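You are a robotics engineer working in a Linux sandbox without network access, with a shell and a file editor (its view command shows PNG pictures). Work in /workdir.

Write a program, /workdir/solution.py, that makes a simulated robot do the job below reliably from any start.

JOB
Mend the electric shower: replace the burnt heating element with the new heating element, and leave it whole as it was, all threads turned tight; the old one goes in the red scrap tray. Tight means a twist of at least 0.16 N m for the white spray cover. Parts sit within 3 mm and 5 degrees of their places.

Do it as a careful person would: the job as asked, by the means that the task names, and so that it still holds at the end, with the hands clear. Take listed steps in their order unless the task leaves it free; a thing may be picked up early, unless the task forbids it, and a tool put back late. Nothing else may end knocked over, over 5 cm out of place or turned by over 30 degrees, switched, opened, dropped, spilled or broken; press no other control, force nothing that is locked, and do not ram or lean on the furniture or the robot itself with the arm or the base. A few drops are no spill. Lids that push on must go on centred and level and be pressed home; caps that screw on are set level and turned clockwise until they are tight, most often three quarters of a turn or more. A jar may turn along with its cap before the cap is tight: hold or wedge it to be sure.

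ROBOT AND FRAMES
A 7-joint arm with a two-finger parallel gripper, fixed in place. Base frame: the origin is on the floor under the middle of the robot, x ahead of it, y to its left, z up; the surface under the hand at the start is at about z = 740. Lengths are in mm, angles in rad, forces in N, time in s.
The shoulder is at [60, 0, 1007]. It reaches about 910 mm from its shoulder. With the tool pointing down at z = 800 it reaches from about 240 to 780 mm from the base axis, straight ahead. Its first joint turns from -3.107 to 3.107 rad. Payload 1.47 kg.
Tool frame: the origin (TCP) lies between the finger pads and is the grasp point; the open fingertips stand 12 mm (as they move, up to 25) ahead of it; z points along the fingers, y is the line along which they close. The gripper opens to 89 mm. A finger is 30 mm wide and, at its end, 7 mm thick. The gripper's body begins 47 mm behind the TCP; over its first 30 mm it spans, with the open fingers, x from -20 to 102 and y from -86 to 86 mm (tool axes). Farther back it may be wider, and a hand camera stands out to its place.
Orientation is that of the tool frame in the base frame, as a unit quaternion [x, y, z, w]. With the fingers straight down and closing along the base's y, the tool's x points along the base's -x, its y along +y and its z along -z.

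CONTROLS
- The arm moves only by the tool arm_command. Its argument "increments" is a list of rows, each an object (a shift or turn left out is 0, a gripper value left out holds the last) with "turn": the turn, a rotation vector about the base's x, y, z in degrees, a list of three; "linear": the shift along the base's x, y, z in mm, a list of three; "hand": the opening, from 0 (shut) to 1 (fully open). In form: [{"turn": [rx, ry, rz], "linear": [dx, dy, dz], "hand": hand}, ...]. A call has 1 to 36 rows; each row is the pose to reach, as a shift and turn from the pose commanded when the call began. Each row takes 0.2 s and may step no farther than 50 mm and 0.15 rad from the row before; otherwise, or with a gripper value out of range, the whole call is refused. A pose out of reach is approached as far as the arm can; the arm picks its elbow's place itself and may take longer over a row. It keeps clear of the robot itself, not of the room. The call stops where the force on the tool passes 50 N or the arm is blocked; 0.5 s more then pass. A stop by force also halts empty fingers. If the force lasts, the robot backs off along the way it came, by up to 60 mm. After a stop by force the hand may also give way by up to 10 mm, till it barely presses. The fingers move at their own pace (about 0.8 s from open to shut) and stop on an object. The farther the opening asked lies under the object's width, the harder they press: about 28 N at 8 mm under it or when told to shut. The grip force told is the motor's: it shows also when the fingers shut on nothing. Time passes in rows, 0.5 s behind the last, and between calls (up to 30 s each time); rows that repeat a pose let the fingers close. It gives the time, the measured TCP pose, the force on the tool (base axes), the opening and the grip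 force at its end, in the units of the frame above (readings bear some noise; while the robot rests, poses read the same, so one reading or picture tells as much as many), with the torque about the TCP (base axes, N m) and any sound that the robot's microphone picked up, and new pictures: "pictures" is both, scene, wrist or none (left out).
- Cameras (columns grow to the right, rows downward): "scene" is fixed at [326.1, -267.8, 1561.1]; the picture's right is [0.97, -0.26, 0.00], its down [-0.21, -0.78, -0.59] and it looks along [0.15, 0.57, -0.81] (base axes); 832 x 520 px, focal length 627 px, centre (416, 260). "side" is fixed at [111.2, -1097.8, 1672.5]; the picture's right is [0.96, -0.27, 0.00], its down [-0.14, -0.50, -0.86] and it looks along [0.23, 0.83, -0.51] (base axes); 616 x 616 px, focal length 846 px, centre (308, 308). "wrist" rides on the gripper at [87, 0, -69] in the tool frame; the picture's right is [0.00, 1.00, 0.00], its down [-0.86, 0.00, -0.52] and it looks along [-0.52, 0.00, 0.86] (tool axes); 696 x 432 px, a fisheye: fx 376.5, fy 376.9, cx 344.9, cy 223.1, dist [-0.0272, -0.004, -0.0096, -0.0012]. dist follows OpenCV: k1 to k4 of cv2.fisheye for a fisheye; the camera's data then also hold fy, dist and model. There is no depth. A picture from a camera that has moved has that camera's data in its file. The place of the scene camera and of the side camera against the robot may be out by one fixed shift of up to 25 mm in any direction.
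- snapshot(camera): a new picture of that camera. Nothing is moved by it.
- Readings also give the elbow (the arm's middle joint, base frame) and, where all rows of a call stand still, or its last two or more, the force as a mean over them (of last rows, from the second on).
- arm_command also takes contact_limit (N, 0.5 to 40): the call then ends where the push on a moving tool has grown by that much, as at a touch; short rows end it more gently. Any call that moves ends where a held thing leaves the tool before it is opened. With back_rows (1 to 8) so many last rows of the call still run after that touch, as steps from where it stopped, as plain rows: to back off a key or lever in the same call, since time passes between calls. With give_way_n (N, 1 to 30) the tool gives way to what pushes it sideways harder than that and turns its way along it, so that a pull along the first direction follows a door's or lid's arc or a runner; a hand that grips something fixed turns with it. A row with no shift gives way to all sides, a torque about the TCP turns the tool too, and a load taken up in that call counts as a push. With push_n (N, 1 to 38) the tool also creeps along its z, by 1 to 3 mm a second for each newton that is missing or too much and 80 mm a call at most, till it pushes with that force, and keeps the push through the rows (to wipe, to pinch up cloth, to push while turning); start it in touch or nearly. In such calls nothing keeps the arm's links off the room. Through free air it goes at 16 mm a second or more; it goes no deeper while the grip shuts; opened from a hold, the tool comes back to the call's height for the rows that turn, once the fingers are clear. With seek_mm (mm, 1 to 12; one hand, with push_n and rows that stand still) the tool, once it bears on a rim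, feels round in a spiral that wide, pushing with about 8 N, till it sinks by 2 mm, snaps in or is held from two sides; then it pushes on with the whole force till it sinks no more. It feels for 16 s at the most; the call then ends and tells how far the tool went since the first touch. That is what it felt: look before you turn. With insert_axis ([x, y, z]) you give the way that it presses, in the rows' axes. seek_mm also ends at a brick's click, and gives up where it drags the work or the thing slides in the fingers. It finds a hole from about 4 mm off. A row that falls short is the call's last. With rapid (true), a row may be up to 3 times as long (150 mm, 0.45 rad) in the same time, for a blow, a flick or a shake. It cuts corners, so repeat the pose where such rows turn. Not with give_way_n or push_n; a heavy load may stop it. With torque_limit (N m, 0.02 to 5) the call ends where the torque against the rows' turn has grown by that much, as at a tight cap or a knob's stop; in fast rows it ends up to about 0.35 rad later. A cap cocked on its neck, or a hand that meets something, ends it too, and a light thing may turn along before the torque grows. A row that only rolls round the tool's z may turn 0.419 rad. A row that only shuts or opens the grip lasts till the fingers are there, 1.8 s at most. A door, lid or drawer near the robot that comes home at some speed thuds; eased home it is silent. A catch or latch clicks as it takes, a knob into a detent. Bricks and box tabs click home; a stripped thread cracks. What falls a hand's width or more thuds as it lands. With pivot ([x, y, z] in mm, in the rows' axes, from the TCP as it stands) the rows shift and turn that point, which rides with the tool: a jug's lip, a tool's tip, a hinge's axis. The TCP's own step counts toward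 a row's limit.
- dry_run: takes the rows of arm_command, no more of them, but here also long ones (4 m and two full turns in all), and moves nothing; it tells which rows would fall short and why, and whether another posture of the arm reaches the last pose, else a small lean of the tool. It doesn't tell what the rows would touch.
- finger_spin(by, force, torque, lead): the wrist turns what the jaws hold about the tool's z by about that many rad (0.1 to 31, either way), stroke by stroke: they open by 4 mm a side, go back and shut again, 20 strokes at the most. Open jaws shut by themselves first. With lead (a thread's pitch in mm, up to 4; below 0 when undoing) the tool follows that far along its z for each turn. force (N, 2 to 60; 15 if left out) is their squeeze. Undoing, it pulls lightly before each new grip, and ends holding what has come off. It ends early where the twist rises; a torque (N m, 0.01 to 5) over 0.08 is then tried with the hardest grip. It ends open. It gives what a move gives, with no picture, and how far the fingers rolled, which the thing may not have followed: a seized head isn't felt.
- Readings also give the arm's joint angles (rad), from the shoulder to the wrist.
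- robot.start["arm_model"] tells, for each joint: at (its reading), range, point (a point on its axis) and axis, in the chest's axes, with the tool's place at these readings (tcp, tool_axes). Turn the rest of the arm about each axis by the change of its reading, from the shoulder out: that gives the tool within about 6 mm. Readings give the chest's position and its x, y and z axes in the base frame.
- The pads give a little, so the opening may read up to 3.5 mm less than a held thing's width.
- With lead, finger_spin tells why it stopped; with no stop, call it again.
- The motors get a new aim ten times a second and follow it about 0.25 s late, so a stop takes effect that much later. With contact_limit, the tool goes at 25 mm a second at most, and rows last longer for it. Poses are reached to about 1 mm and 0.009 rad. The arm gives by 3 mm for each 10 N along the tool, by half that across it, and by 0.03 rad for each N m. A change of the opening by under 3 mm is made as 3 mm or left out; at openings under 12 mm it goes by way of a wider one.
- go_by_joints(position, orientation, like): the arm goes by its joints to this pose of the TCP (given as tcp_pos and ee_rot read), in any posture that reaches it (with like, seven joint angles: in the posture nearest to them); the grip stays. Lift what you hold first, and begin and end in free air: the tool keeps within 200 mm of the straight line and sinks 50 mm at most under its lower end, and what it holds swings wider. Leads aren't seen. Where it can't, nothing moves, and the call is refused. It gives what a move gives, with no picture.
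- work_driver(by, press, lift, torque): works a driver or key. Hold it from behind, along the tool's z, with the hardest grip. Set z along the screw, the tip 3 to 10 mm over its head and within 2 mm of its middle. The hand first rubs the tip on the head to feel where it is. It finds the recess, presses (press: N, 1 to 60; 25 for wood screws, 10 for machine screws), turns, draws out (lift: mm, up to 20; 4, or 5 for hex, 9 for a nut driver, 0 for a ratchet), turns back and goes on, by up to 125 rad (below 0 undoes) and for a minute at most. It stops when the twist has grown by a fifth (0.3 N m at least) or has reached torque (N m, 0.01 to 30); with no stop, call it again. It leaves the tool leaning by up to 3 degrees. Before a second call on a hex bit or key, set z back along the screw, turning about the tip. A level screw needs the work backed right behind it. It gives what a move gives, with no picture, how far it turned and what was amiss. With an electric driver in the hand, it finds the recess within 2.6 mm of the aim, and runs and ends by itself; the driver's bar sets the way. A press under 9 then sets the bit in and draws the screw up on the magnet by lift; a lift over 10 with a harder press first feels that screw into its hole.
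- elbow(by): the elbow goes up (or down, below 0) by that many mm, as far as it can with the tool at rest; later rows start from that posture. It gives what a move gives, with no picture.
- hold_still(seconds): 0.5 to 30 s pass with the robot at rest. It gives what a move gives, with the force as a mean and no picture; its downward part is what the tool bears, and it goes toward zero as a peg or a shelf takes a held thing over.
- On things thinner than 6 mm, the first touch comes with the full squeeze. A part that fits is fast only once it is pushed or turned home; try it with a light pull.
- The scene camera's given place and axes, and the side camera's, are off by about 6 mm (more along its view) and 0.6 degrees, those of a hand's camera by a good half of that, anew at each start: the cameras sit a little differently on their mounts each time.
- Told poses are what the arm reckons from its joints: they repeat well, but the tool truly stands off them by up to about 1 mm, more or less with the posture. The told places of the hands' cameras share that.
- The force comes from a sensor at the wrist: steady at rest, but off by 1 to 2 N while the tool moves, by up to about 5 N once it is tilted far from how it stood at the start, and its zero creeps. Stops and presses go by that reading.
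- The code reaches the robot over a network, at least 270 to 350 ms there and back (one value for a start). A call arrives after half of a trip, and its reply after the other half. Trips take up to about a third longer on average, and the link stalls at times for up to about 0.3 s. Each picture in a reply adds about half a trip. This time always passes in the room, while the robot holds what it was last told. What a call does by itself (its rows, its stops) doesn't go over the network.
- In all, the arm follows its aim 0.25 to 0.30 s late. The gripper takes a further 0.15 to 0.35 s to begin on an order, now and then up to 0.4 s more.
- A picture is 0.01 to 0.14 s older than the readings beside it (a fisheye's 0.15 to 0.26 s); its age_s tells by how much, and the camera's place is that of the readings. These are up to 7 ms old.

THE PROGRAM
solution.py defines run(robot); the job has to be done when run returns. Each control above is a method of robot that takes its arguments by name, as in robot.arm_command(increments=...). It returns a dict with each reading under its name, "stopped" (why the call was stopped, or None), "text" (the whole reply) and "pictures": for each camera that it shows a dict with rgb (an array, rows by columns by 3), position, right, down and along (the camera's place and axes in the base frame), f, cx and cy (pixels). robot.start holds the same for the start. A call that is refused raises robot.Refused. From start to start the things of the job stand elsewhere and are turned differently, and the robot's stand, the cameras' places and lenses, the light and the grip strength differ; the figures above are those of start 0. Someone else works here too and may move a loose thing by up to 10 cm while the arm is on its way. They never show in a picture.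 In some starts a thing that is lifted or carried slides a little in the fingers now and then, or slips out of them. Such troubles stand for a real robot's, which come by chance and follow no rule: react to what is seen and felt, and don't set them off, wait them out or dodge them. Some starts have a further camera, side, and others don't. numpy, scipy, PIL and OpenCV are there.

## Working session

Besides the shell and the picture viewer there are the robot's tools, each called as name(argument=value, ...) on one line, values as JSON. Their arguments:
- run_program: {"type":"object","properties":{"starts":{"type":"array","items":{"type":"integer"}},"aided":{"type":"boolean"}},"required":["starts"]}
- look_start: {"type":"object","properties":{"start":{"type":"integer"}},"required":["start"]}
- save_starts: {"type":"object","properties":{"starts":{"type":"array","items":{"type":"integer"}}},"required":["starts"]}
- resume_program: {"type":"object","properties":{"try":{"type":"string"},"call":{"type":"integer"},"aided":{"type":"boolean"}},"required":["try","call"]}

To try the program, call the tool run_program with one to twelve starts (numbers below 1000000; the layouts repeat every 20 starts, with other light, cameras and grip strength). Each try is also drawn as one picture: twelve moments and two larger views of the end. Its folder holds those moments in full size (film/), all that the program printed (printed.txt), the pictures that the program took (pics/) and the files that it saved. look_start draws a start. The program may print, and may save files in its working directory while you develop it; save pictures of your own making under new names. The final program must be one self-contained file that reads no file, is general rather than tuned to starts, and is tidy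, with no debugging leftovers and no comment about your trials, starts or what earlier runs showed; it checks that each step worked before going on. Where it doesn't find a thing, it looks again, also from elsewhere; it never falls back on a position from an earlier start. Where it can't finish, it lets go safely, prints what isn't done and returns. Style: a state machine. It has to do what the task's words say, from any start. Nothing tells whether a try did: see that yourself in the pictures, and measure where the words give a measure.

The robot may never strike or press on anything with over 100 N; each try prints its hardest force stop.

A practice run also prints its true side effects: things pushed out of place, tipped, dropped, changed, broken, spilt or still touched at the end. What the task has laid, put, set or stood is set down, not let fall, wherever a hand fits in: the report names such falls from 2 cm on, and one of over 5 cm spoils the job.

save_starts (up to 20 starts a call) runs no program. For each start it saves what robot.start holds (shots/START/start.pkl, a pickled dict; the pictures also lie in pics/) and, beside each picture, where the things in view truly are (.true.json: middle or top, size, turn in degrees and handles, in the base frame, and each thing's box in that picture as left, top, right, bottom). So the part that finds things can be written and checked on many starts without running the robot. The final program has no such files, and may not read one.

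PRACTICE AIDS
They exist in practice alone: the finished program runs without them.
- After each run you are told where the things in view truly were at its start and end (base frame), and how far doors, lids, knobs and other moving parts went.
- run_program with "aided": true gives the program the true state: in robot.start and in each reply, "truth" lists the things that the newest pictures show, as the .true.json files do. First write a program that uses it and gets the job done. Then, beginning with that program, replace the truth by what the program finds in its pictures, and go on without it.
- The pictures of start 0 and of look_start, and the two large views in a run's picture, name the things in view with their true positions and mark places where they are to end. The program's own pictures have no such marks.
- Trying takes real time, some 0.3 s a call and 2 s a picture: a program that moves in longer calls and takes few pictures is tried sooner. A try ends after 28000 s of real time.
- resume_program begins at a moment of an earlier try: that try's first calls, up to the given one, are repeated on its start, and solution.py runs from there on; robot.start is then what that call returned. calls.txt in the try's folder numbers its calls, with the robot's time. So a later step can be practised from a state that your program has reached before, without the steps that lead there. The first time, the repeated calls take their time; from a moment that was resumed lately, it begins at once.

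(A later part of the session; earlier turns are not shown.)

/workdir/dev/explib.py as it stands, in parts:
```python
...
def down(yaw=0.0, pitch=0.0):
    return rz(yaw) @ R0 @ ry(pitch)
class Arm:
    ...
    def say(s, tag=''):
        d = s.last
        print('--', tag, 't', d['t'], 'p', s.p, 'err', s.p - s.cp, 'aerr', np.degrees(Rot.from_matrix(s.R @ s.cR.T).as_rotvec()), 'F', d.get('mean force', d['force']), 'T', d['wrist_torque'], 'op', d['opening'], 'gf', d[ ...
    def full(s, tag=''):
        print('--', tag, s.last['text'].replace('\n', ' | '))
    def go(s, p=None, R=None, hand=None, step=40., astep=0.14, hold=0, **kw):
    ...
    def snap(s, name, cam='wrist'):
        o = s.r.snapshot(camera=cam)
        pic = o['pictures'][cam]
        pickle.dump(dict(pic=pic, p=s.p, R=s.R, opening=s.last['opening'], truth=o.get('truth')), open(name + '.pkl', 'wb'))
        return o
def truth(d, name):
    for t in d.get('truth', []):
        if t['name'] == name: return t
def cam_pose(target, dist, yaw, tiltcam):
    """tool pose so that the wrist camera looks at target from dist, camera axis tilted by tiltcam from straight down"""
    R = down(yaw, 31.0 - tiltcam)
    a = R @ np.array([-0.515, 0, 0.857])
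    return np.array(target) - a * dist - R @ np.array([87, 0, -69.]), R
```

resume_program(try="006_start6", call=81, aided=true)

```text
start 6: the program ran to its end; ended at 266 s after 36 calls; force stops 0; side effects: shower burnt is still touched; picture: runs/007_start6/film.png
truly, at the start (base frame, mm): new heating element middle [434.0, 400.0, 749.0], turned -102.0 degrees; white spray cover middle [570.0, 250.0, 850.0], turned -90.0 degrees; red scrap tray top [527.0, 59.0, 744.0], turned -125.0 degrees; red scrap tray middle [527.0, 59.0, 754.0], turned -125.0 degrees
truly, at the end (base frame, mm): new heating element middle [434.0, 400.0, 749.0], turned -102.0 degrees; blue chamber cup middle [359.0, 89.0, 771.0], turned -85.0 degrees; white spray cover middle [401.0, 249.0, 787.0], turned 130.0 degrees; burnt heating element middle [570.0, 250.0, 884.0], turned -90.0 degrees; red scrap tray top [527.0, 59.0, 744.0], turned -125.0 degrees; red scrap tray middle [527.0, 59.0, 754.0], turned -125.0 degrees; element board middle [510.0, 440.0, 749.0], turned -90.0 degrees; leaflet middle [853.0, 424.0, 873.0], turned -91.0 degrees
.1] aerr [-0.11 -0.23 -0.11] F [-0.27, -0.05, -0.38] T [0.02, -0.03, 0.01] op 19.7 gf 27.8 q [-0.538, 1.272, 1.602, 1.67, -1.274, 1.571, -2.002] STOP None 
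{'name': 'burnt heating element', 'centre': [570.0, 250.0, 848.0], 'size': [26.0, 18.0, 54.0], 'yaw': -90.0, 'tilt': 0, 'foot_top_z': [821.0, 875.0]}
-- pull t 260.8 p [570.8 250.3 873. ] err [0.8 0.3 1. ] aerr [-0.11 -0.23 -0.11] F [-0.19, -0.13, -0.48] T [0.04, 0.0, 0.0] op 19.7 gf 27.9 q [-0.538, 1.269, 1.604, 1.67, -1.271, 1.573, -2.002] STOP None 
{'name': 'burnt heating element', 'centre': [570.0, 250.0, 850.0], 'size': [26.0, 18.0, 54.0], 'yaw': -90.0, 'tilt': 0, 'foot_top_z': [823.0, 877.0]}
-- pull t 262.3 p [570.7 250.4 874.9] err [0.7 0.4 0.9] aerr [-0.11 -0.23 -0.11] F [-0.25, -0.22, -0.41] T [0.03, -0.06, 0.01] op 19.7 gf 27.9 q [-0.538, 1.265, 1.606, 1.667, -1.269, 1.574, -2.004] STOP None 
{'name': 'burnt heating element', 'centre': [570.0, 250.0, 852.0], 'size': [26.0, 18.0, 54.0], 'yaw': -90.0, 'tilt': 0, 'foot_top_z': [825.0, 879.0]}
-- pull t 263.8 p [570.4 250.5 877. ] err [0.4 0.5 1. ] aerr [-0.11 -0.23 -0.11] F [-0.16, -0.24, -0.63] T [0.03, -0.05, 0.0] op 19.7 gf 27.8 q [-0.538, 1.264, 1.609, 1.665, -1.265, 1.578, -2.004] STOP None 
{'name': 'burnt heating element', 'centre': [570.0, 250.0, 854.0], 'size': [26.0, 18.0, 54.0], 'yaw': -90.0, 'tilt': 0, 'foot_top_z': [827.0, 881.0]}
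[{'name': 'new heating element', 'centre': [434.0, 400.0, 749.0], 'size': [26.0, 18.0, 54.0], 'yaw': -102.0, 'tilt': 90, 'foot_top_z': [740.0, 758.0]}, {'name': 'blue chamber cup', 'centre': [359.0, 89.0, 771.0], 'size': [50.0, 49.0, 62.0], 'yaw': -85.0, 'tilt': 0, 'foot_top_z': [740.0, 802.0]}, {'name': 'white spray cover', 'centre': [401.0, 249.0, 787.0], 'size': [113.0, 113.0, 95.0], 'yaw': 130.0, 'tilt': 0, 'foot_top_z': [740.0, 835.0]}, {'name': 'burnt heating element', 'centre': [570.0, 250.0, 884.0], 'size': [26.0, 18.0, 54.0], 'yaw': -90.0, 'tilt': 0, 'foot_top_z': [857.0, 911.0]}, {'name': 'red scrap tray', 'top': [527.0, 59.0, 744.0], 'size': [124.0, 84.0], 'yaw': -125.0}, {'name': 'red scrap tray', 'centre': [527.0, 59.0, 754.0], 'size': [130.0, 90.0, 28.0], 'yaw': -125.0, 'tilt': 0, 'foot_top_z': [740.0, 768.0]}, {'name': 'element board', 'centre': [510.0, 440.0, 749.0], 'size': [130.0, 50.0, 18.0], 'yaw': -90.0, 'tilt': 0, 'foot_top_z': [740.0, 758.0]}, {'name': 'leaflet', 'centre': [853.0, 424.0, 873.0], 'size': [420.0, 193.0, 265.0], 'yaw': -91.0, 'tilt': 0, 'foot_top_z': [740.0, 1005.0]}]
```

```bash
cd /workdir/dev; R=../runs/007_start6; python3 mont.py $R/old?.pkl $R/c0.pkl -s 2 -r 200 100 500 430 -c 3;  cut -c1-260 $R/printed.txt | head -18
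```

```text
--  t 211.5 p [570.2 249.2 960.3] err [ 0.2 -0.8  0.3] aerr [ 0.    0.   -0.11] F [-0.2, 0.2, -0.8] T [-0.03, -0.04, 0.0] op 49.7 gf 24.9 q [-0.394, 0.586, 1.105, 1.606, -0.541, 1.288, -2.339] STOP None 
-- down t 218.6 p [359.9  89.5 797.2] err [0. 0. 0.] aerr [0. 0. 0.] F [-0.7, 0.1, -0.3] T [0.0, -0.12, 0.01] op 49.7 gf 24.7 q [-1.672, 0.482, 1.841, 2.749, -0.773, 0.689, -2.29] STOP stopped in row 2: the force on the tool changed by as much as was asked; th
-- old t 227.8 p [575.  250.5 908.4] err [0.4  0.5  0.28] aerr [ 0.23 -0.11  0.  ] F [-0.25, -0.15, -0.22] T [0.05, -0.04, 0.01] op 74.5 gf 0.0 q [-0.353, 0.628, 1.021, 1.672, -0.574, 1.168, -2.325] STOP None 
-- old t 231.2 p [538.7 250.8 910.8] err [0.4  0.8  0.96] aerr [-0.11 -0.24 -0.02] F [-0.13, 0.31, 0.05] T [-0.03, -0.03, 0.0] op 74.5 gf 0.1 q [-0.534, 0.227, 1.091, 2.189, -0.77, 0.6, -2.037] STOP None 
-- old t 235.8 p [572.9 254.4 909. ] err [0.6  0.42 0.88] aerr [ 0.16 -0.04 -0.16] F [0.32, 0.07, -0.48] T [0.02, 0.02, 0.01] op 74.5 gf 0.0 q [-0.503, 1.293, 1.702, 1.602, -1.288, 1.688, -3.049] STOP None 
-- old t 242.4 p [570.3 246.2 909.4] err [0.3  0.8  1.28] aerr [-0.24  0.08 -0.  ] F [-0.34, -0.08, -0.26] T [0.05, -0.07, 0.01] op 74.5 gf 0.1 q [-0.543, 1.077, 1.529, 1.641, -1.08, 1.504, -0.501] STOP None 
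[{'name': 'new heating element', 'centre': [434.0, 400.0, 749.0], 'size': [26.0, 18.0, 54.0], 'yaw': -102.0, 'tilt': 90, 'foot_top_z': [740.0, 758.0]}, {'name': 'blue chamber cup', 'centre': [359.0, 89.0, 771.0], 'size': [50.0, 49.0, 62.0], 'yaw': -85.0, 'tilt
--  t 249.1 p [570.1 250.7 860.7] err [0.1 0.7 0.7] aerr [-0.11 -0.23 -0.11] F [-0.16, -0.11, -0.04] T [0.02, -0.06, 0.0] op 44.3 gf 0.1 q [-0.539, 1.269, 1.576, 1.682, -1.274, 1.541, -2.0] STOP None 
-- grip t 251.6 p [570.2 250.2 860.9] err [0.2 0.2 0.9] aerr [-0.23 -0.23 -0.11] F [-0.56, -1.33, 0.22] T [-0.03, -0.05, 0.01] op 19.7 gf 27.3 q [-0.539, 1.267, 1.576, 1.682, -1.274, 1.543, -2.0] STOP None 
-- pull t 253.6 p [570.4 250.  861.3] err [ 0.4  0.  -0.7] aerr [-0.11 -0.23 -0.11] F [0.67, -0.19, -4.3] T [0.0, -0.06, 0.0] op 19.7 gf 27.8 q [-0.541, 1.267, 1.576, 1.684, -1.272, 1.541, -2.0] STOP None 
{'name': 'burnt heating element', 'centre': [570.0, 250.0, 838.0], 'size': [26.0, 18.0, 54.0], 'yaw': -90.0, 'tilt': 0, 'foot_top_z': [811.0, 865.0]}
-- pull t 255.0 p [570.7 250.5 864.9] err [0.7 0.5 0.9] aerr [-0.11 -0.23 -0.11] F [-0.3, -0.37, -0.25] T [0.02, -0.03, 0.0] op 19.7 gf 28.2 q [-0.539, 1.262, 1.58, 1.679, -1.267, 1.546, -2.004] STOP None 
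{'name': 'burnt heating element', 'centre': [570.0, 250.0, 842.0], 'size': [26.0, 18.0, 54.0], 'yaw': -90.0, 'tilt': 0, 'foot_top_z': [815.0, 869.0]}
-- pull t 256.5 p [570.4 250.2 866.6] err [0.4 0.2 0.6] aerr [-0.11 -0.23 -0.11] F [-0.12, -0.4, 0.02] T [0.08, -0.04, 0.0] op 19.7 gf 28.5 q [-0.539, 1.26, 1.581, 1.677, -1.264, 1.548, -2.004] STOP None 
{'name': 'burnt heating element', 'centre': [570.0, 250.0, 844.0], 'size': [26.0, 18.0, 54.0], 'yaw': -90.0, 'tilt': 0, 'foot_top_z': [817.0, 871.0]}
-- pull t 257.9 p [570.6 250.6 868.9] err [0.6 0.6 0.9] aerr [-0.11 -0.23 -0.11] F [-0.25, 0.0, 0.02] T [0.02, -0.05, 0.01] op 19.7 gf 27.3 q [-0.538, 1.276, 1.599, 1.674, -1.278, 1.567, -2.0] STOP None 
{'name': 'burnt heating element', 'centre': [570.0, 250.0, 846.0], 'size': [26.0, 18.0, 54.0], 'yaw': -90.0, 'tilt': 0, 'foot_top_z': [819.0, 873.0]}
-- pull t 259.4 p [570.8 250.3 871.1] err [0.8 0.3 1.1] aerr [-0.11 -0.23 -0.11] F [-0.27, -0.05, -0.38] T [0.02, -0.03, 0.01] op 19.7 gf 27.8 q [-0.538, 1.272, 1.602, 1.67, -1.274, 1.571, -2.002] STOP None 
```

View /workdir/tmp/a.png

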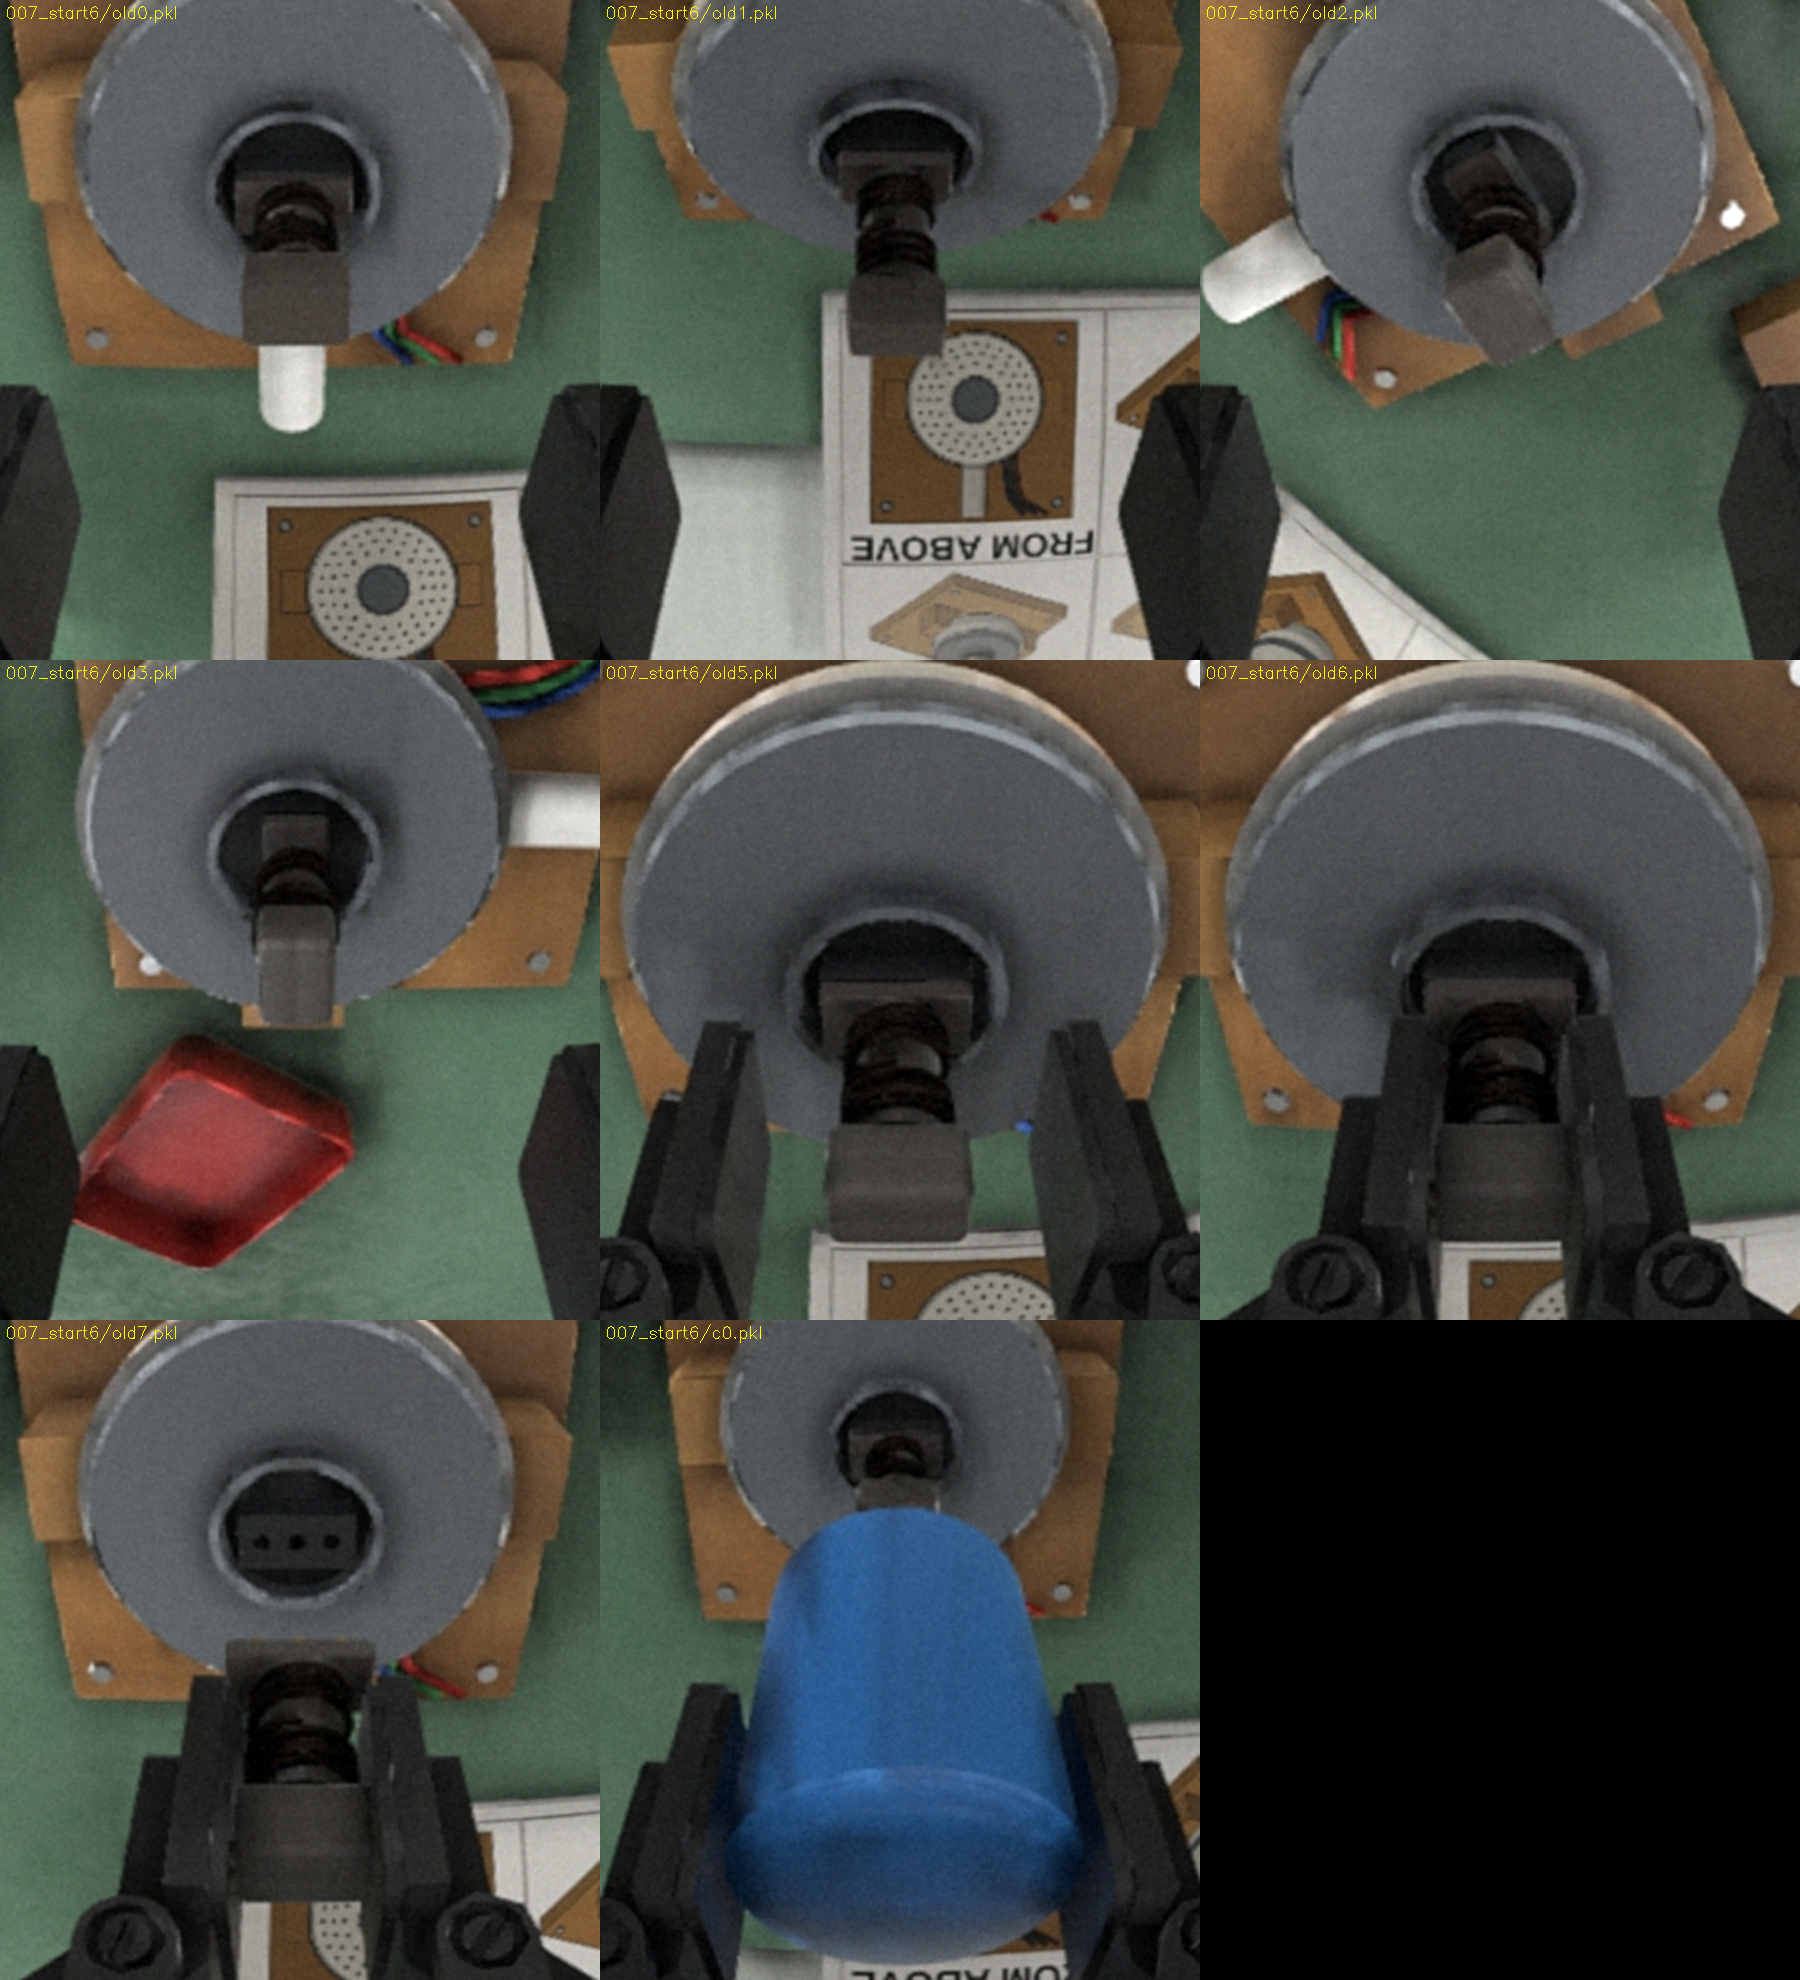

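```bash
cd /workdir/dev; tail -4 ../runs/007_start6/calls.txt; cat > e2.py <<'EOF'
def run(robot):
    a = Arm(robot)
    x0,y0=570.1,250.2
    for dx,dy,dw in [(4,0,0),(2,0,0),(1.5,0,0),(1,0,0),(-1,0,0),(-1.5,0,0),(-2,0,0),(0,1,0),(0,1.5,0),(0,2,0),(0,-1,0),(0,-1.5,0),(0,-2,0),(0,0,4),(0,0,8),(0,0,12),(0,0,0)]:
        a.go([x0+dx,y0+dy,873],down(dw),hold=2)
        e=a.p-np.array([x0+dx,y0+dy,873]); a.go(a.cp-e,hold=2)
        p0=a.p.copy()
        for z in (869,867.5,866,864,862.5):
            a.go([a.cp[0],a.cp[1],z],hold=2)
            print((dx,dy,dw),'from',p0-[x0,y0,0],'z',z,'at',a.p-[x0,y0,0],a.last['mean force'],a.last['wrist_torque'],a.last.get('sound'))
            if a.last['mean force'][2]>7: break
        print(truth(a.last,'burnt heating element'))
        a.go([a.cp[0],a.cp[1],873],hold=2)
    for z in np.arange(864,850,-1.):
        a.go([a.cp[0],a.cp[1],z],hold=2); a.say(f'z {z}')
        if 'click' in a.last['text'] or 'sound' in a.last['text']: a.full()
        if a.last['mean force'][2]>30: break
    z0=a.cp[2]
    for z in np.arange(z0+4,870,1.):
        a.go([a.cp[0],a.cp[1],z],hold=2); a.say(f'z {z}')
EOF
cat explib.py e2.py > ../solution.py
```

```text
114 263.8 s arm_command
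115 265.3 s arm_command
116 265.6 s snapshot
117 266.0 s snapshot
```

resume_program(try="007_start6", call=115, aided=true)

```text
start 6: the program ran to its end; ended at 463 s after 134 calls; force stops 0; side effects: shower burnt is still touched; picture: runs/008_start6/film.png
truly, at the start (base frame, mm): new heating element middle [434.0, 400.0, 749.0], turned -102.0 degrees; white spray cover middle [570.0, 250.0, 850.0], turned -90.0 degrees; red scrap tray top [527.0, 59.0, 744.0], turned -125.0 degrees; red scrap tray middle [527.0, 59.0, 754.0], turned -125.0 degrees
truly, at the end (base frame, mm): new heating element middle [434.0, 400.0, 749.0], turned -102.0 degrees; blue chamber cup middle [359.0, 89.0, 771.0], turned -90.0 degrees; white spray cover middle [401.0, 249.0, 787.0], turned 130.0 degrees; burnt heating element middle [568.0, 250.0, 855.0], turned -90.0 degrees; red scrap tray top [527.0, 59.0, 744.0], turned -125.0 degrees; red scrap tray middle [527.0, 59.0, 754.0], turned -125.0 degrees; element board middle [510.0, 440.0, 749.0], turned -90.0 degrees; leaflet middle [853.0, 424.0, 873.0], turned -91.0 degrees
0.6, 1.3] | mean force: [4.54, 0.32, 1.78] | wrist_torque: [0.1, -0.26, -0.05] | opening: 19.7 | grasp_force: 27.9 | joint angles: [-0.548, 1.279, 1.56, 1.7, -1.292, 1.517, -1.997] | elbow: [327.0, -101.0, 1091.2] | joints allow a turn about the tool's z of: [5.585, -1.047] | chest position: [0.2, 0.1, 1007.0] | chest axes: [[1.0, 0.0, -0.0001], [0.0, 1.0, 0.0], [0.0001, 0.0, 1.0]]
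-- z 860.0 t 449.3 p [571.6 250.1 850.7] err [0. 0. 0.] aerr [0. 0. 0.] F [4.54, 0.32, 1.78] T [0.1, -0.26, -0.05] op 19.7 gf 27.9 q [-0.548, 1.279, 1.56, 1.7, -1.292, 1.517, -1.997] STOP None 
-- z 861.0 t 450.8 p [569.  250.4 860.1] err [-2.6  0.3 -0.9] aerr [-0.35  0.46  0.34] F [-0.04, -0.19, -0.07] T [0.04, 0.0, 0.01] op 19.2 gf 27.8 q [-0.543, 1.281, 1.585, 1.688, -1.285, 1.55, -2.0] STOP None 
-- z 862.0 t 452.3 p [569.3 250.3 861.1] err [-2.3  0.2 -0.9] aerr [-0.35  0.46  0.34] F [-0.25, 0.0, -0.2] T [0.03, -0.06, 0.01] op 19.2 gf 28.3 q [-0.543, 1.279, 1.587, 1.686, -1.283, 1.552, -2.002] STOP None 
-- z 863.0 t 453.7 p [569.3 250.1 862.2] err [-2.3  0.  -0.8] aerr [-0.35  0.46  0.34] F [-0.16, -0.17, -0.17] T [0.05, -0.03, 0.0] op 19.2 gf 28.0 q [-0.543, 1.278, 1.587, 1.686, -1.281, 1.553, -2.002] STOP None 
-- z 864.0 t 455.2 p [569.3 250.1 863.1] err [-2.3  0.  -0.9] aerr [-0.35  0.46  0.34] F [-0.26, -0.16, -0.49] T [0.06, -0.06, 0.0] op 19.2 gf 28.3 q [-0.543, 1.276, 1.588, 1.684, -1.279, 1.553, -2.002] STOP None 
-- z 865.0 t 456.7 p [569.3 250.1 863.9] err [-2.3  0.  -1.1] aerr [-0.35  0.46  0.34] F [-0.69, -0.3, -0.6] T [0.06, -0.12, 0.01] op 19.2 gf 27.6 q [-0.543, 1.274, 1.588, 1.684, -1.278, 1.555, -2.002] STOP None 
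-- z 866.0 t 458.2 p [569.2 250.1 865. ] err [-2.4  0.  -1. ] aerr [-0.35  0.46  0.34] F [-0.45, -0.23, -0.53] T [0.04, -0.06, 0.01] op 19.2 gf 28.3 q [-0.543, 1.272, 1.59, 1.682, -1.276, 1.555, -2.004] STOP None 
-- z 867.0 t 459.7 p [569.3 250.2 865.9] err [-2.3  0.1 -1.1] aerr [-0.35  0.46  0.34] F [-0.45, 0.02, -0.53] T [-0.01, -0.08, 0.0] op 19.2 gf 28.1 q [-0.543, 1.272, 1.592, 1.682, -1.274, 1.557, -2.004] STOP None 
-- z 868.0 t 461.1 p [569.  250.2 866.7] err [-2.6  0.1 -1.3] aerr [-0.35  0.46  0.34] F [-0.34, -0.07, -0.62] T [0.03, -0.06, 0.01] op 19.2 gf 27.9 q [-0.543, 1.271, 1.592, 1.681, -1.272, 1.559, -2.004] STOP None 
-- z 869.0 t 462.6 p [569.2 250.2 867.8] err [-2.4  0.1 -1.2] aerr [-0.35  0.46  0.34] F [-0.47, -0.15, -0.44] T [0.02, -0.08, 0.01] op 19.2 gf 27.4 q [-0.543, 1.269, 1.593, 1.681, -1.272, 1.559, -2.004] STOP None
```

```bash
cd /workdir/runs/008_start6; cut -c1-200 printed.txt
```

```text
(4, 0, 0) from [  4.3   0.  873. ] z 869 at [  4.9   0.5 871.8] [-0.46, -1.03, 4.61] [0.08, 0.01, 0.02] None
(4, 0, 0) from [  4.3   0.  873. ] z 867.5 at [  5.    0.5 871.8] [-2.1, -2.65, 7.76] [-0.01, 0.04, 0.02] None
None
(2, 0, 0) from [  1.6  -0.2 872.8] z 869 at [  1.9  -0.3 872. ] [-0.6, -1.68, 4.47] [-0.05, 0.06, 0.01] None
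(2, 0, 0) from [  1.6  -0.2 872.8] z 867.5 at [  2.   -0.3 872. ] [-1.79, -2.67, 7.44] [-0.07, 0.1, 0.02] None
None
(1.5, 0, 0) from [  1.9   0.1 872.8] z 869 at [  2.    0.3 872.1] [-1.21, -1.39, 5.21] [-0.06, 0.01, 0.01] None
(1.5, 0, 0) from [  1.9   0.1 872.8] z 867.5 at [  2.    0.3 872.1] [-2.01, -2.19, 7.67] [-0.07, 0.1, 0.01] None
None
(1, 0, 0) from [  0.5   0.3 872.8] z 869 at [  0.6   0.  869. ] [-0.38, 0.36, -0.33] [-0.03, -0.03, 0.01] None
(1, 0, 0) from [  0.5   0.3 872.8] z 867.5 at [  0.7   0.2 866.9] [-0.06, 0.44, -0.38] [-0.06, 0.01, 0.01] None
(1, 0, 0) from [  0.5   0.3 872.8] z 866 at [  0.6   0.1 865.9] [-0.41, 0.22, -0.05] [-0.02, -0.05, 0.01] None
(1, 0, 0) from [  0.5   0.3 872.8] z 864 at [  0.5   0.2 865.2] [-0.86, -0.4, 2.57] [-0.06, -0.06, 0.01] None
(1, 0, 0) from [  0.5   0.3 872.8] z 862.5 at [  0.5   0.3 865.2] [-1.4, -1.03, 5.04] [-0.06, 0.02, 0.01] None
None
(-1, 0, 0) from [ -0.7  -0.2 873.1] z 869 at [ -0.5   0.7 871.1] [-0.36, -0.47, 2.37] [0.0, -0.11, 0.0] None
(-1, 0, 0) from [ -0.7  -0.2 873.1] z 867.5 at [ -0.4   0.7 871.1] [-2.01, -2.14, 6.2] [-0.04, -0.02, 0.02] None
(-1, 0, 0) from [ -0.7  -0.2 873.1] z 866 at [ -0.4   0.7 871. ] [-2.57, -2.7, 7.82] [-0.03, 0.0, 0.03] None
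None
(-1.5, 0, 0) from [ -2.2   0.4 872.8] z 869 at [ -2.    0.4 872. ] [-1.22, -1.22, 4.88] [-0.04, -0.06, 0.02] None
(-1.5, 0, 0) from [ -2.2   0.4 872.8] z 867.5 at [ -1.9   0.4 872. ] [-2.28, -2.25, 7.81] [-0.08, 0.03, 0.03] None
None
(-2, 0, 0) from [ -1.4  -0.4 872.6] z 869 at [ -1.2  -0.4 871.9] [-1.1, -1.14, 4.29] [-0.04, -0.01, 0.01] None
(-2, 0, 0) from [ -1.4  -0.4 872.6] z 867.5 at [ -1.2  -0.4 871.9] [-2.16, -2.1, 7.16] [-0.09, 0.04, 0.03] None
None
(0, 1, 0) from [  0.1   1.4 872.6] z 869 at [  0.2   1.4 871.9] [-1.28, -1.43, 5.41] [-0.02, 0.05, 0.01] None
(0, 1, 0) from [  0.1   1.4 872.6] z 867.5 at [  0.2   1.4 871.9] [-1.75, -1.79, 6.79] [-0.04, 0.04, 0.02] None
(0, 1, 0) from [  0.1   1.4 872.6] z 866 at [  0.3   1.4 871.9] [-2.58, -2.77, 9.96] [-0.05, 0.09, 0.02] None
None
(0, 1.5, 0) from [  0.3   1.6 872.6] z 869 at [  0.7   1.8 871.7] [-0.92, -2.04, 5.01] [-0.05, 0.02, 0.03] None
(0, 1.5, 0) from [  0.3   1.6 872.6] z 867.5 at [  0.5   1.7 871.7] [0.2, -0.9, 5.81] [0.0, -0.01, 0.0] None
(0, 1.5, 0) from [  0.3   1.6 872.6] z 866 at [  0.7   1.8 871.7] [-2.21, -3.44, 9.51] [-0.05, 0.09, 0.03] None
None
(0, 2, 0) from [ -0.3   2.2 872.7] z 869 at [  0.1   2.3 871.9] [-1.06, -0.99, 5.05] [-0.03, 0.04, 0.01] None
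(0, 2, 0) from [ -0.3   2.2 872.7] z 867.5 at [ -0.1   2.2 871.9] [0.19, 0.15, 5.92] [-0.1, -0.08, 0.01] None
(0, 2, 0) from [ -0.3   2.2 872.7] z 866 at [  0.1   2.3 871.9] [-2.26, -2.48, 9.55] [-0.08, 0.1, 0.02] None
None
(0, -1, 0) from [  0.1  -1.4 872.7] z 869 at [ -0.2  -0.5 868.4] [0.0, 1.29, 0.5] [0.07, -0.14, 0.01] None
(0, -1, 0) from [  0.1  -1.4 872.7] z 867.5 at [ -0.4  -0.6 868.2] [1.1, 2.3, 0.99] [0.09, -0.16, 0.02] None
(0, -1, 0) from [  0.1  -1.4 872.7] z 866 at [ -0.1  -0.4 865.9] [0.91, 1.56, 0.17] [0.06, -0.09, 0.02] None
(0, -1, 0) from [  0.1  -1.4 872.7] z 864 at [ -0.2  -0.3 865.1] [1.97, 1.6, 1.47] [0.08, -0.1, 0.01] None
(0, -1, 0) from [  0.1  -1.4 872.7] z 862.5 at [  0.   -0.1 865. ] [-0.15, -0.06, 5.26] [-0.04, -0.01, 0.0] None
None
(0, -1.5, 0) from [  0.1  -1.5 873. ] z 869 at [  0.2  -0.9 870.9] [-0.18, 0.5, 2.88] [0.02, -0.01, 0.01] None
(0, -1.5, 0) from [  0.1  -1.5 873. ] z 867.5 at [  0.4  -0.7 867.1] [0.02, 0.43, 0.05] [0.07, -0.02, 0.01] None
(0, -1.5, 0) from [  0.1  -1.5 873. ] z 866 at [  0.2  -0.7 866.2] [-0.11, 0.23, -0.3] [0.04, 0.0, 0.01] None
(0, -1.5, 0) from [  0.1  -1.5 873. ] z 864 at [  0.4  -0.6 864.7] [-0.87, 1.55, 1.97] [0.08, 0.09, 0.01] None
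(0, -1.5, 0) from [  0.1  -1.5 873. ] z 862.5 at [  0.5  -0.4 864.6] [-1.24, 0.27, 5.59] [0.0, 0.11, 0.01] None
None
(0, -2, 0) from [ -0.3  -2.4 872.6] z 869 at [ -0.2  -2.4 871.6] [-1.31, -0.92, 4.88] [-0.11, 0.0, 0.0] None
(0, -2, 0) from [ -0.3  -2.4 872.6] z 867.5 at [ -0.2  -2.4 871.6] [-1.9, -1.51, 6.4] [-0.06, 0.03, 0.02] None
(0, -2, 0) from [ -0.3  -2.4 872.6] z 866 at [ -0.1  -2.4 871.6] [-2.75, -2.44, 9.57] [-0.1, 0.09, 0.02] None
None
(0, 0, 4) from [ -0.1  -0.1 872.7] z 869 at [ -0.3   0.1 870.7] [-0.47, -0.61, 3.65] [-0.02, -0.06, 0.0] None
(0, 0, 4) from [ -0.1  -0.1 872.7] z 867.5 at [ -0.2   0.2 870.7] [-1.31, -1.18, 5.19] [-0.04, -0.01, -0.02] None
(0, 0, 4) from [ -0.1  -0.1 872.7] z 866 at [ -0.3   0.3 870.7] [-1.71, -2.16, 8.23] [-0.09, 0.07, -0.06] None
None
(0, 0, 8) from [  0.8   0.2 873.7] z 869 at [  0.5   0.5 871.5] [-0.98, -1.24, 4.52] [-0.1, -0.01, 0.0] None
(0, 0, 8) from [  0.8   0.2 873.7] z 867.5 at [  0.5   0.6 871.5] [-1.5, -1.97, 6.78] [-0.13, 0.03, 0.0] None
(0, 0, 8) from [  0.8   0.2 873.7] z 866 at [  0.5   0.7 871.5] [-2.25, -2.83, 9.9] [-0.21, 0.09, -0.01] None
None
(0, 0, 12) from [ -0.5  -0.2 873.4] z 869 at [  0.3   0.8 871.7] [-0.46, -0.4, 3.72] [-0.05, -0.09, 0.0] None
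(0, 0, 12) from [ -0.5  -0.2 873.4] z 867.5 at [  0.2   0.8 871.7] [-0.18, -0.58, 5.78] [-0.04, -0.08, 0.0] None
(0, 0, 12) from [ -0.5  -0.2 873.4] z 866 at [  0.2   0.9 871.7] [-0.74, -1.35, 8.88] [-0.14, -0.08, 0.01] None
None
(0, 0, 0) from [ -0.3   0.2 872.7] z 869 at [ -0.4   0.5 868.5] [0.21, -0.12, -0.39] [0.03, -0.04, 0.01] None
(0, 0, 0) from [ -0.3   0.2 872.7] z 867.5 at [ -0.4   0.4 867.2] [0.03, -0.26, -0.31] [0.05, -0.02, 0.01] None
(0, 0, 0) from [ -0.3   0.2 872.7] z 866 at [ -0.3   0.1 865.3] [0.22, -0.37, -0.64] [-0.06, -0.05, 0.01] None
(0, 0, 0) from [ -0.3   0.2 872.7] z 864 at [ -0.4   0.  864.9] [0.75, -0.12, 1.87] [-0.02, -0.07, 0.01] None
(0, 0, 0) from [ -0.3   0.2 872.7] z 862.5 at [ -0.3   0.1 864.8] [-0.09, -0.58, 3.97] [-0.02, -0.02, 0.01] None
None
-- z 864.0 t 421.3 p [569.6 250.6 870.8] err [-0.1 -0.2  6.8] aerr [ 0.11 -0.23  0.46] F [-2.89, -3.79, 10.78] T [-0.06, 0.09, 0.04] op 19.7 gf 27.5 q [-0.541, 1.271, 1.6, 1.676, -1.272, 1.566, -2.009
-- z 863.0 t 422.8 p [570.3 250.  863.6] err [ 0.6 -0.8  0.6] aerr [ 0.11 -0.    0.34] F [-1.65, -2.8, 8.67] T [0.08, 0.18, 0.07] op 19.7 gf 28.3 q [-0.541, 1.279, 1.59, 1.679, -1.279, 1.557, -2.007] 
-- z 862.0 t 424.2 p [570.3 250.  863.6] err [ 0.6 -0.8  1.6] aerr [ 0.11 -0.11  0.34] F [2.56, -0.34, 4.09] T [0.05, 0.06, 0.04] op 19.7 gf 28.7 q [-0.543, 1.279, 1.59, 1.679, -1.279, 1.557, -2.007] 
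-- z 861.0 t 425.7 p [570.3 250.  863.6] err [ 0.6 -0.8  2.6] aerr [ 0.11 -0.11  0.34] F [2.15, -0.77, 5.67] T [0.02, 0.05, 0.04] op 19.7 gf 28.0 q [-0.543, 1.279, 1.59, 1.681, -1.279, 1.555, -2.007] 
-- z 860.0 t 427.2 p [570.3 250.  863.6] err [ 0.6 -0.8  3.6] aerr [ 0.11 -0.11  0.34] F [1.71, -1.23, 7.23] T [0.0, 0.07, 0.04] op 19.7 gf 28.1 q [-0.543, 1.279, 1.59, 1.681, -1.279, 1.555, -2.007] S
-- z 859.0 t 428.7 p [570.3 250.  863.6] err [ 0.6 -0.8  4.6] aerr [ 0.11 -0.11  0.34] F [1.22, -1.71, 8.83] T [0.02, 0.08, 0.03] op 19.7 gf 27.6 q [-0.543, 1.279, 1.59, 1.681, -1.279, 1.555, -2.007] 
-- z 858.0 t 430.2 p [570.3 250.  863.6] err [ 0.6 -0.8  5.6] aerr [ 0.11 -0.23  0.34] F [0.73, -2.21, 10.35] T [-0.03, 0.06, 0.03] op 19.7 gf 27.7 q [-0.543, 1.278, 1.59, 1.681, -1.279, 1.553, -2.007
-- z 857.0 t 431.7 p [570.3 250.  863.6] err [ 0.6 -0.8  6.6] aerr [ 0.11 -0.23  0.23] F [0.19, -2.63, 11.87] T [-0.01, 0.06, 0.02] op 19.7 gf 28.1 q [-0.543, 1.278, 1.59, 1.681, -1.279, 1.553, -2.007
-- z 856.0 t 433.2 p [570.3 250.  863.6] err [ 0.6 -0.8  7.6] aerr [ 0.11 -0.23  0.23] F [-0.29, -3.11, 13.5] T [-0.05, 0.11, 0.01] op 19.7 gf 28.2 q [-0.543, 1.278, 1.588, 1.682, -1.281, 1.553, -2.00
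-- SHORT t: 434.6 | tcp_pos: [570.3, 250.0, 863.6] | ee_rot: [-0.002, 1.0, 0.001, 0.003] | force: [-0.8, -3.7, 15.1] | mean force: [-0.79, -3.55, 15.0] | wrist_torque: [-0.06, 0.09, -0.02] | opening: 
-- z 855.0 t 434.6 p [570.3 250.  863.6] err [0. 0. 0.] aerr [0. 0. 0.] F [-0.79, -3.55, 15.0] T [-0.06, 0.09, -0.02] op 19.7 gf 28.3 q [-0.543, 1.278, 1.588, 1.682, -1.281, 1.552, -2.005] STOP None 
-- SHORT t: 436.1 | tcp_pos: [570.3, 250.1, 863.5] | ee_rot: [-0.002, 1.0, 0.002, 0.005] | force: [-5.5, -8.2, 29.4] | mean force: [-5.16, -8.24, 29.11] | wrist_torque: [-0.17, 0.1, -0.02] | opening: 
-- z 854.0 t 436.1 p [570.3 250.1 863.5] err [0. 0. 0.] aerr [0. 0. 0.] F [-5.16, -8.24, 29.11] T [-0.17, 0.1, -0.02] op 19.7 gf 28.3 q [-0.545, 1.276, 1.587, 1.688, -1.283, 1.545, -2.004] STOP None 
-- z 853.0 t 437.6 p [571.7 250.1 850.8] err [ 1.4  0.  -2.2] aerr [ 0.12 -0.34 -0.  ] F [-3.0, -7.59, 27.84] T [-0.06, -0.04, 0.1] op 19.7 gf 28.1 q [-0.548, 1.288, 1.566, 1.7, -1.302, 1.52, -2.0] ST
-- z 852.0 t 439.0 p [571.7 250.1 850.8] err [ 1.4  0.  -1.2] aerr [ 0.12 -0.34 -0.  ] F [-3.1, -7.01, 27.08] T [-0.07, 0.01, 0.1] op 19.7 gf 27.9 q [-0.548, 1.288, 1.566, 1.7, -1.302, 1.52, -2.0] STO
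-- z 851.0 t 440.5 p [571.7 250.1 850.8] err [ 1.4  0.  -0.2] aerr [ 0.12 -0.34 -0.  ] F [-3.79, -7.47, 28.76] T [-0.07, 0.0, 0.07] op 19.7 gf 27.9 q [-0.548, 1.286, 1.566, 1.7, -1.302, 1.518, -1.998]
-- z 855.0 t 442.0 p [571.7 250.1 850.8] err [ 1.4  0.  -4.2] aerr [ 0.12 -0.34 -0.11] F [-2.09, -5.45, 22.42] T [-0.01, -0.06, 0.02] op 19.7 gf 28.1 q [-0.548, 1.285, 1.564, 1.7, -1.3, 1.517, -1.998]
-- z 856.0 t 443.4 p [571.7 250.1 850.8] err [ 1.4  0.  -5.2] aerr [ 0.12 -0.34 -0.23] F [-1.77, -4.86, 20.73] T [-0.01, -0.11, -0.05] op 19.7 gf 28.3 q [-0.548, 1.285, 1.564, 1.7, -1.299, 1.517, -1.9
-- z 857.0 t 444.9 p [571.6 250.1 850.8] err [ 1.3  0.  -6.2] aerr [ 0.12 -0.34 -0.34] F [-1.3, -4.27, 19.18] T [0.01, -0.11, -0.12] op 19.7 gf 28.2 q [-0.548, 1.285, 1.564, 1.7, -1.299, 1.517, -1.995
-- z 858.0 t 446.4 p [571.6 250.1 850.7] err [ 1.3  0.  -7.3] aerr [ 0.12 -0.23 -0.46] F [-0.92, -3.72, 17.63] T [0.02, -0.12, -0.14] op 19.7 gf 28.3 q [-0.548, 1.285, 1.564, 1.7, -1.297, 1.517, -1.99
-- SHORT t: 447.8 | tcp_pos: [571.6, 250.1, 850.7] | ee_rot: [0.002, 1.0, 0.003, 0.007] | force: [-0.3, -3.0, 15.9] | mean force: [-0.42, -3.09, 15.98] | wrist_torque: [0.01, -0.12, -0.14] | opening: 
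-- z 859.0 t 447.8 p [571.6 250.1 850.7] err [0. 0. 0.] aerr [0. 0. 0.] F [-0.42, -3.09, 15.98] T [0.01, -0.12, -0.14] op 19.7 gf 27.5 q [-0.548, 1.283, 1.564, 1.7, -1.297, 1.517, -1.993] STOP None 
-- SHORT t: 449.3 | tcp_pos: [571.6, 250.1, 850.7] | ee_rot: [0.001, 1.0, 0.002, 0.006] | force: [4.5, 0.6, 1.3] | mean force: [4.54, 0.32, 1.78] | wrist_torque: [0.1, -0.26, -0.05] | opening: 19.7 | 
-- z 860.0 t 449.3 p [571.6 250.1 850.7] err [0. 0. 0.] aerr [0. 0. 0.] F [4.54, 0.32, 1.78] T [0.1, -0.26, -0.05] op 19.7 gf 27.9 q [-0.548, 1.279, 1.56, 1.7, -1.292, 1.517, -1.997] STOP None 
-- z 861.0 t 450.8 p [569.  250.4 860.1] err [-2.6  0.3 -0.9] aerr [-0.35  0.46  0.34] F [-0.04, -0.19, -0.07] T [0.04, 0.0, 0.01] op 19.2 gf 27.8 q [-0.543, 1.281, 1.585, 1.688, -1.285, 1.55, -2.0] S
-- z 862.0 t 452.3 p [569.3 250.3 861.1] err [-2.3  0.2 -0.9] aerr [-0.35  0.46  0.34] F [-0.25, 0.0, -0.2] T [0.03, -0.06, 0.01] op 19.2 gf 28.3 q [-0.543, 1.279, 1.587, 1.686, -1.283, 1.552, -2.002]
-- z 863.0 t 453.7 p [569.3 250.1 862.2] err [-2.3  0.  -0.8] aerr [-0.35  0.46  0.34] F [-0.16, -0.17, -0.17] T [0.05, -0.03, 0.0] op 19.2 gf 28.0 q [-0.543, 1.278, 1.587, 1.686, -1.281, 1.553, -2.00
-- z 864.0 t 455.2 p [569.3 250.1 863.1] err [-2.3  0.  -0.9] aerr [-0.35  0.46  0.34] F [-0.26, -0.16, -0.49] T [0.06, -0.06, 0.0] op 19.2 gf 28.3 q [-0.543, 1.276, 1.588, 1.684, -1.279, 1.553, -2.00
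-- z 865.0 t 456.7 p [569.3 250.1 863.9] err [-2.3  0.  -1.1] aerr [-0.35  0.46  0.34] F [-0.69, -0.3, -0.6] T [0.06, -0.12, 0.01] op 19.2 gf 27.6 q [-0.543, 1.274, 1.588, 1.684, -1.278, 1.555, -2.002
-- z 866.0 t 458.2 p [569.2 250.1 865. ] err [-2.4  0.  -1. ] aerr [-0.35  0.46  0.34] F [-0.45, -0.23, -0.53] T [0.04, -0.06, 0.01] op 19.2 gf 28.3 q [-0.543, 1.272, 1.59, 1.682, -1.276, 1.555, -2.00
-- z 867.0 t 459.7 p [569.3 250.2 865.9] err [-2.3  0.1 -1.1] aerr [-0.35  0.46  0.34] F [-0.45, 0.02, -0.53] T [-0.01, -0.08, 0.0] op 19.2 gf 28.1 q [-0.543, 1.272, 1.592, 1.682, -1.274, 1.557, -2.00
-- z 868.0 t 461.1 p [569.  250.2 866.7] err [-2.6  0.1 -1.3] aerr [-0.35  0.46  0.34] F [-0.34, -0.07, -0.62] T [0.03, -0.06, 0.01] op 19.2 gf 27.9 q [-0.543, 1.271, 1.592, 1.681, -1.272, 1.559, -2.0
-- z 869.0 t 462.6 p [569.2 250.2 867.8] err [-2.4  0.1 -1.2] aerr [-0.35  0.46  0.34] F [-0.47, -0.15, -0.44] T [0.02, -0.08, 0.01] op 19.2 gf 27.4 q [-0.543, 1.269, 1.593, 1.681, -1.272, 1.559, -2.0
```

```bash
cd /workdir/dev; cat > e2.py <<'EOF'
def run(robot):
    a = Arm(robot)
    c = np.array(truth(robot.start, 'white spray cover')['centre'])
    e = np.array(truth(robot.start, 'new heating element')['centre'])
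    top=np.array([c[0],c[1],881.])
    a.go([450,c[1],1050],down(-30))
    i=0
    for yaw,tc,d in [(-30,31,230),(-30,31,150),(-30,50,150),(-30,60,220),(-90,31,150),(-150,31,150),(-180,10,150),(-180,0,230),(-210,31,150),(-270,31,150),(-270,31,230)]:
        p,R = cam_pose(top, d, yaw, tc)
        a.go(p,R,hold=2); a.say('cv'); a.snap(f'k{i:02d}'); i+=1
    a.go([420,c[1],1000],down(-180)); a.go([420,c[1],1000],down(-90))
    for yaw,tc,d in [(-90,31,140),(-90,10,140),(-135,31,140),(-180,31,140),(-180,0,140),(-180,-20,140)]:
        p,R = cam_pose(e, d, yaw, tc)
        a.go(p+[0,0,50],R); a.go(p+[0,0,10],R,hold=2); a.say('el'); a.snap(f'e{i:02d}'); i+=1; a.go(p+[0,0,50],R)
    a.go([350,250,900],down(-90))
    sc=robot.start['pictures']['scene']['position']
    # gripper outline in the scene camera
    for k,(yaw,op) in enumerate([(-90,89),(-90,50),(-90,30),(-90,0),(-180,30)]):
        a.go([330,450,1050],down(yaw),hand=op,hold=4); a.say('grip'); a.snap(f'h{k}','scene'); a.snap(f'f{k}')
    for op in (89,60,40,25,20,0):
        a.go([330,250,800],down(-90),hand=op,hold=4)
        a.go([330,250,745],contact_limit=3); a.go(a.cp+[0,0,-1],hold=3); a.say(f'table {op}')
        a.go(a.cp+[0,0,-1],hold=3); a.say(f'table {op}')
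        a.go([330,250,800])
EOF
cat explib.py e2.py > ../solution.py
```

```text
(no output)
```

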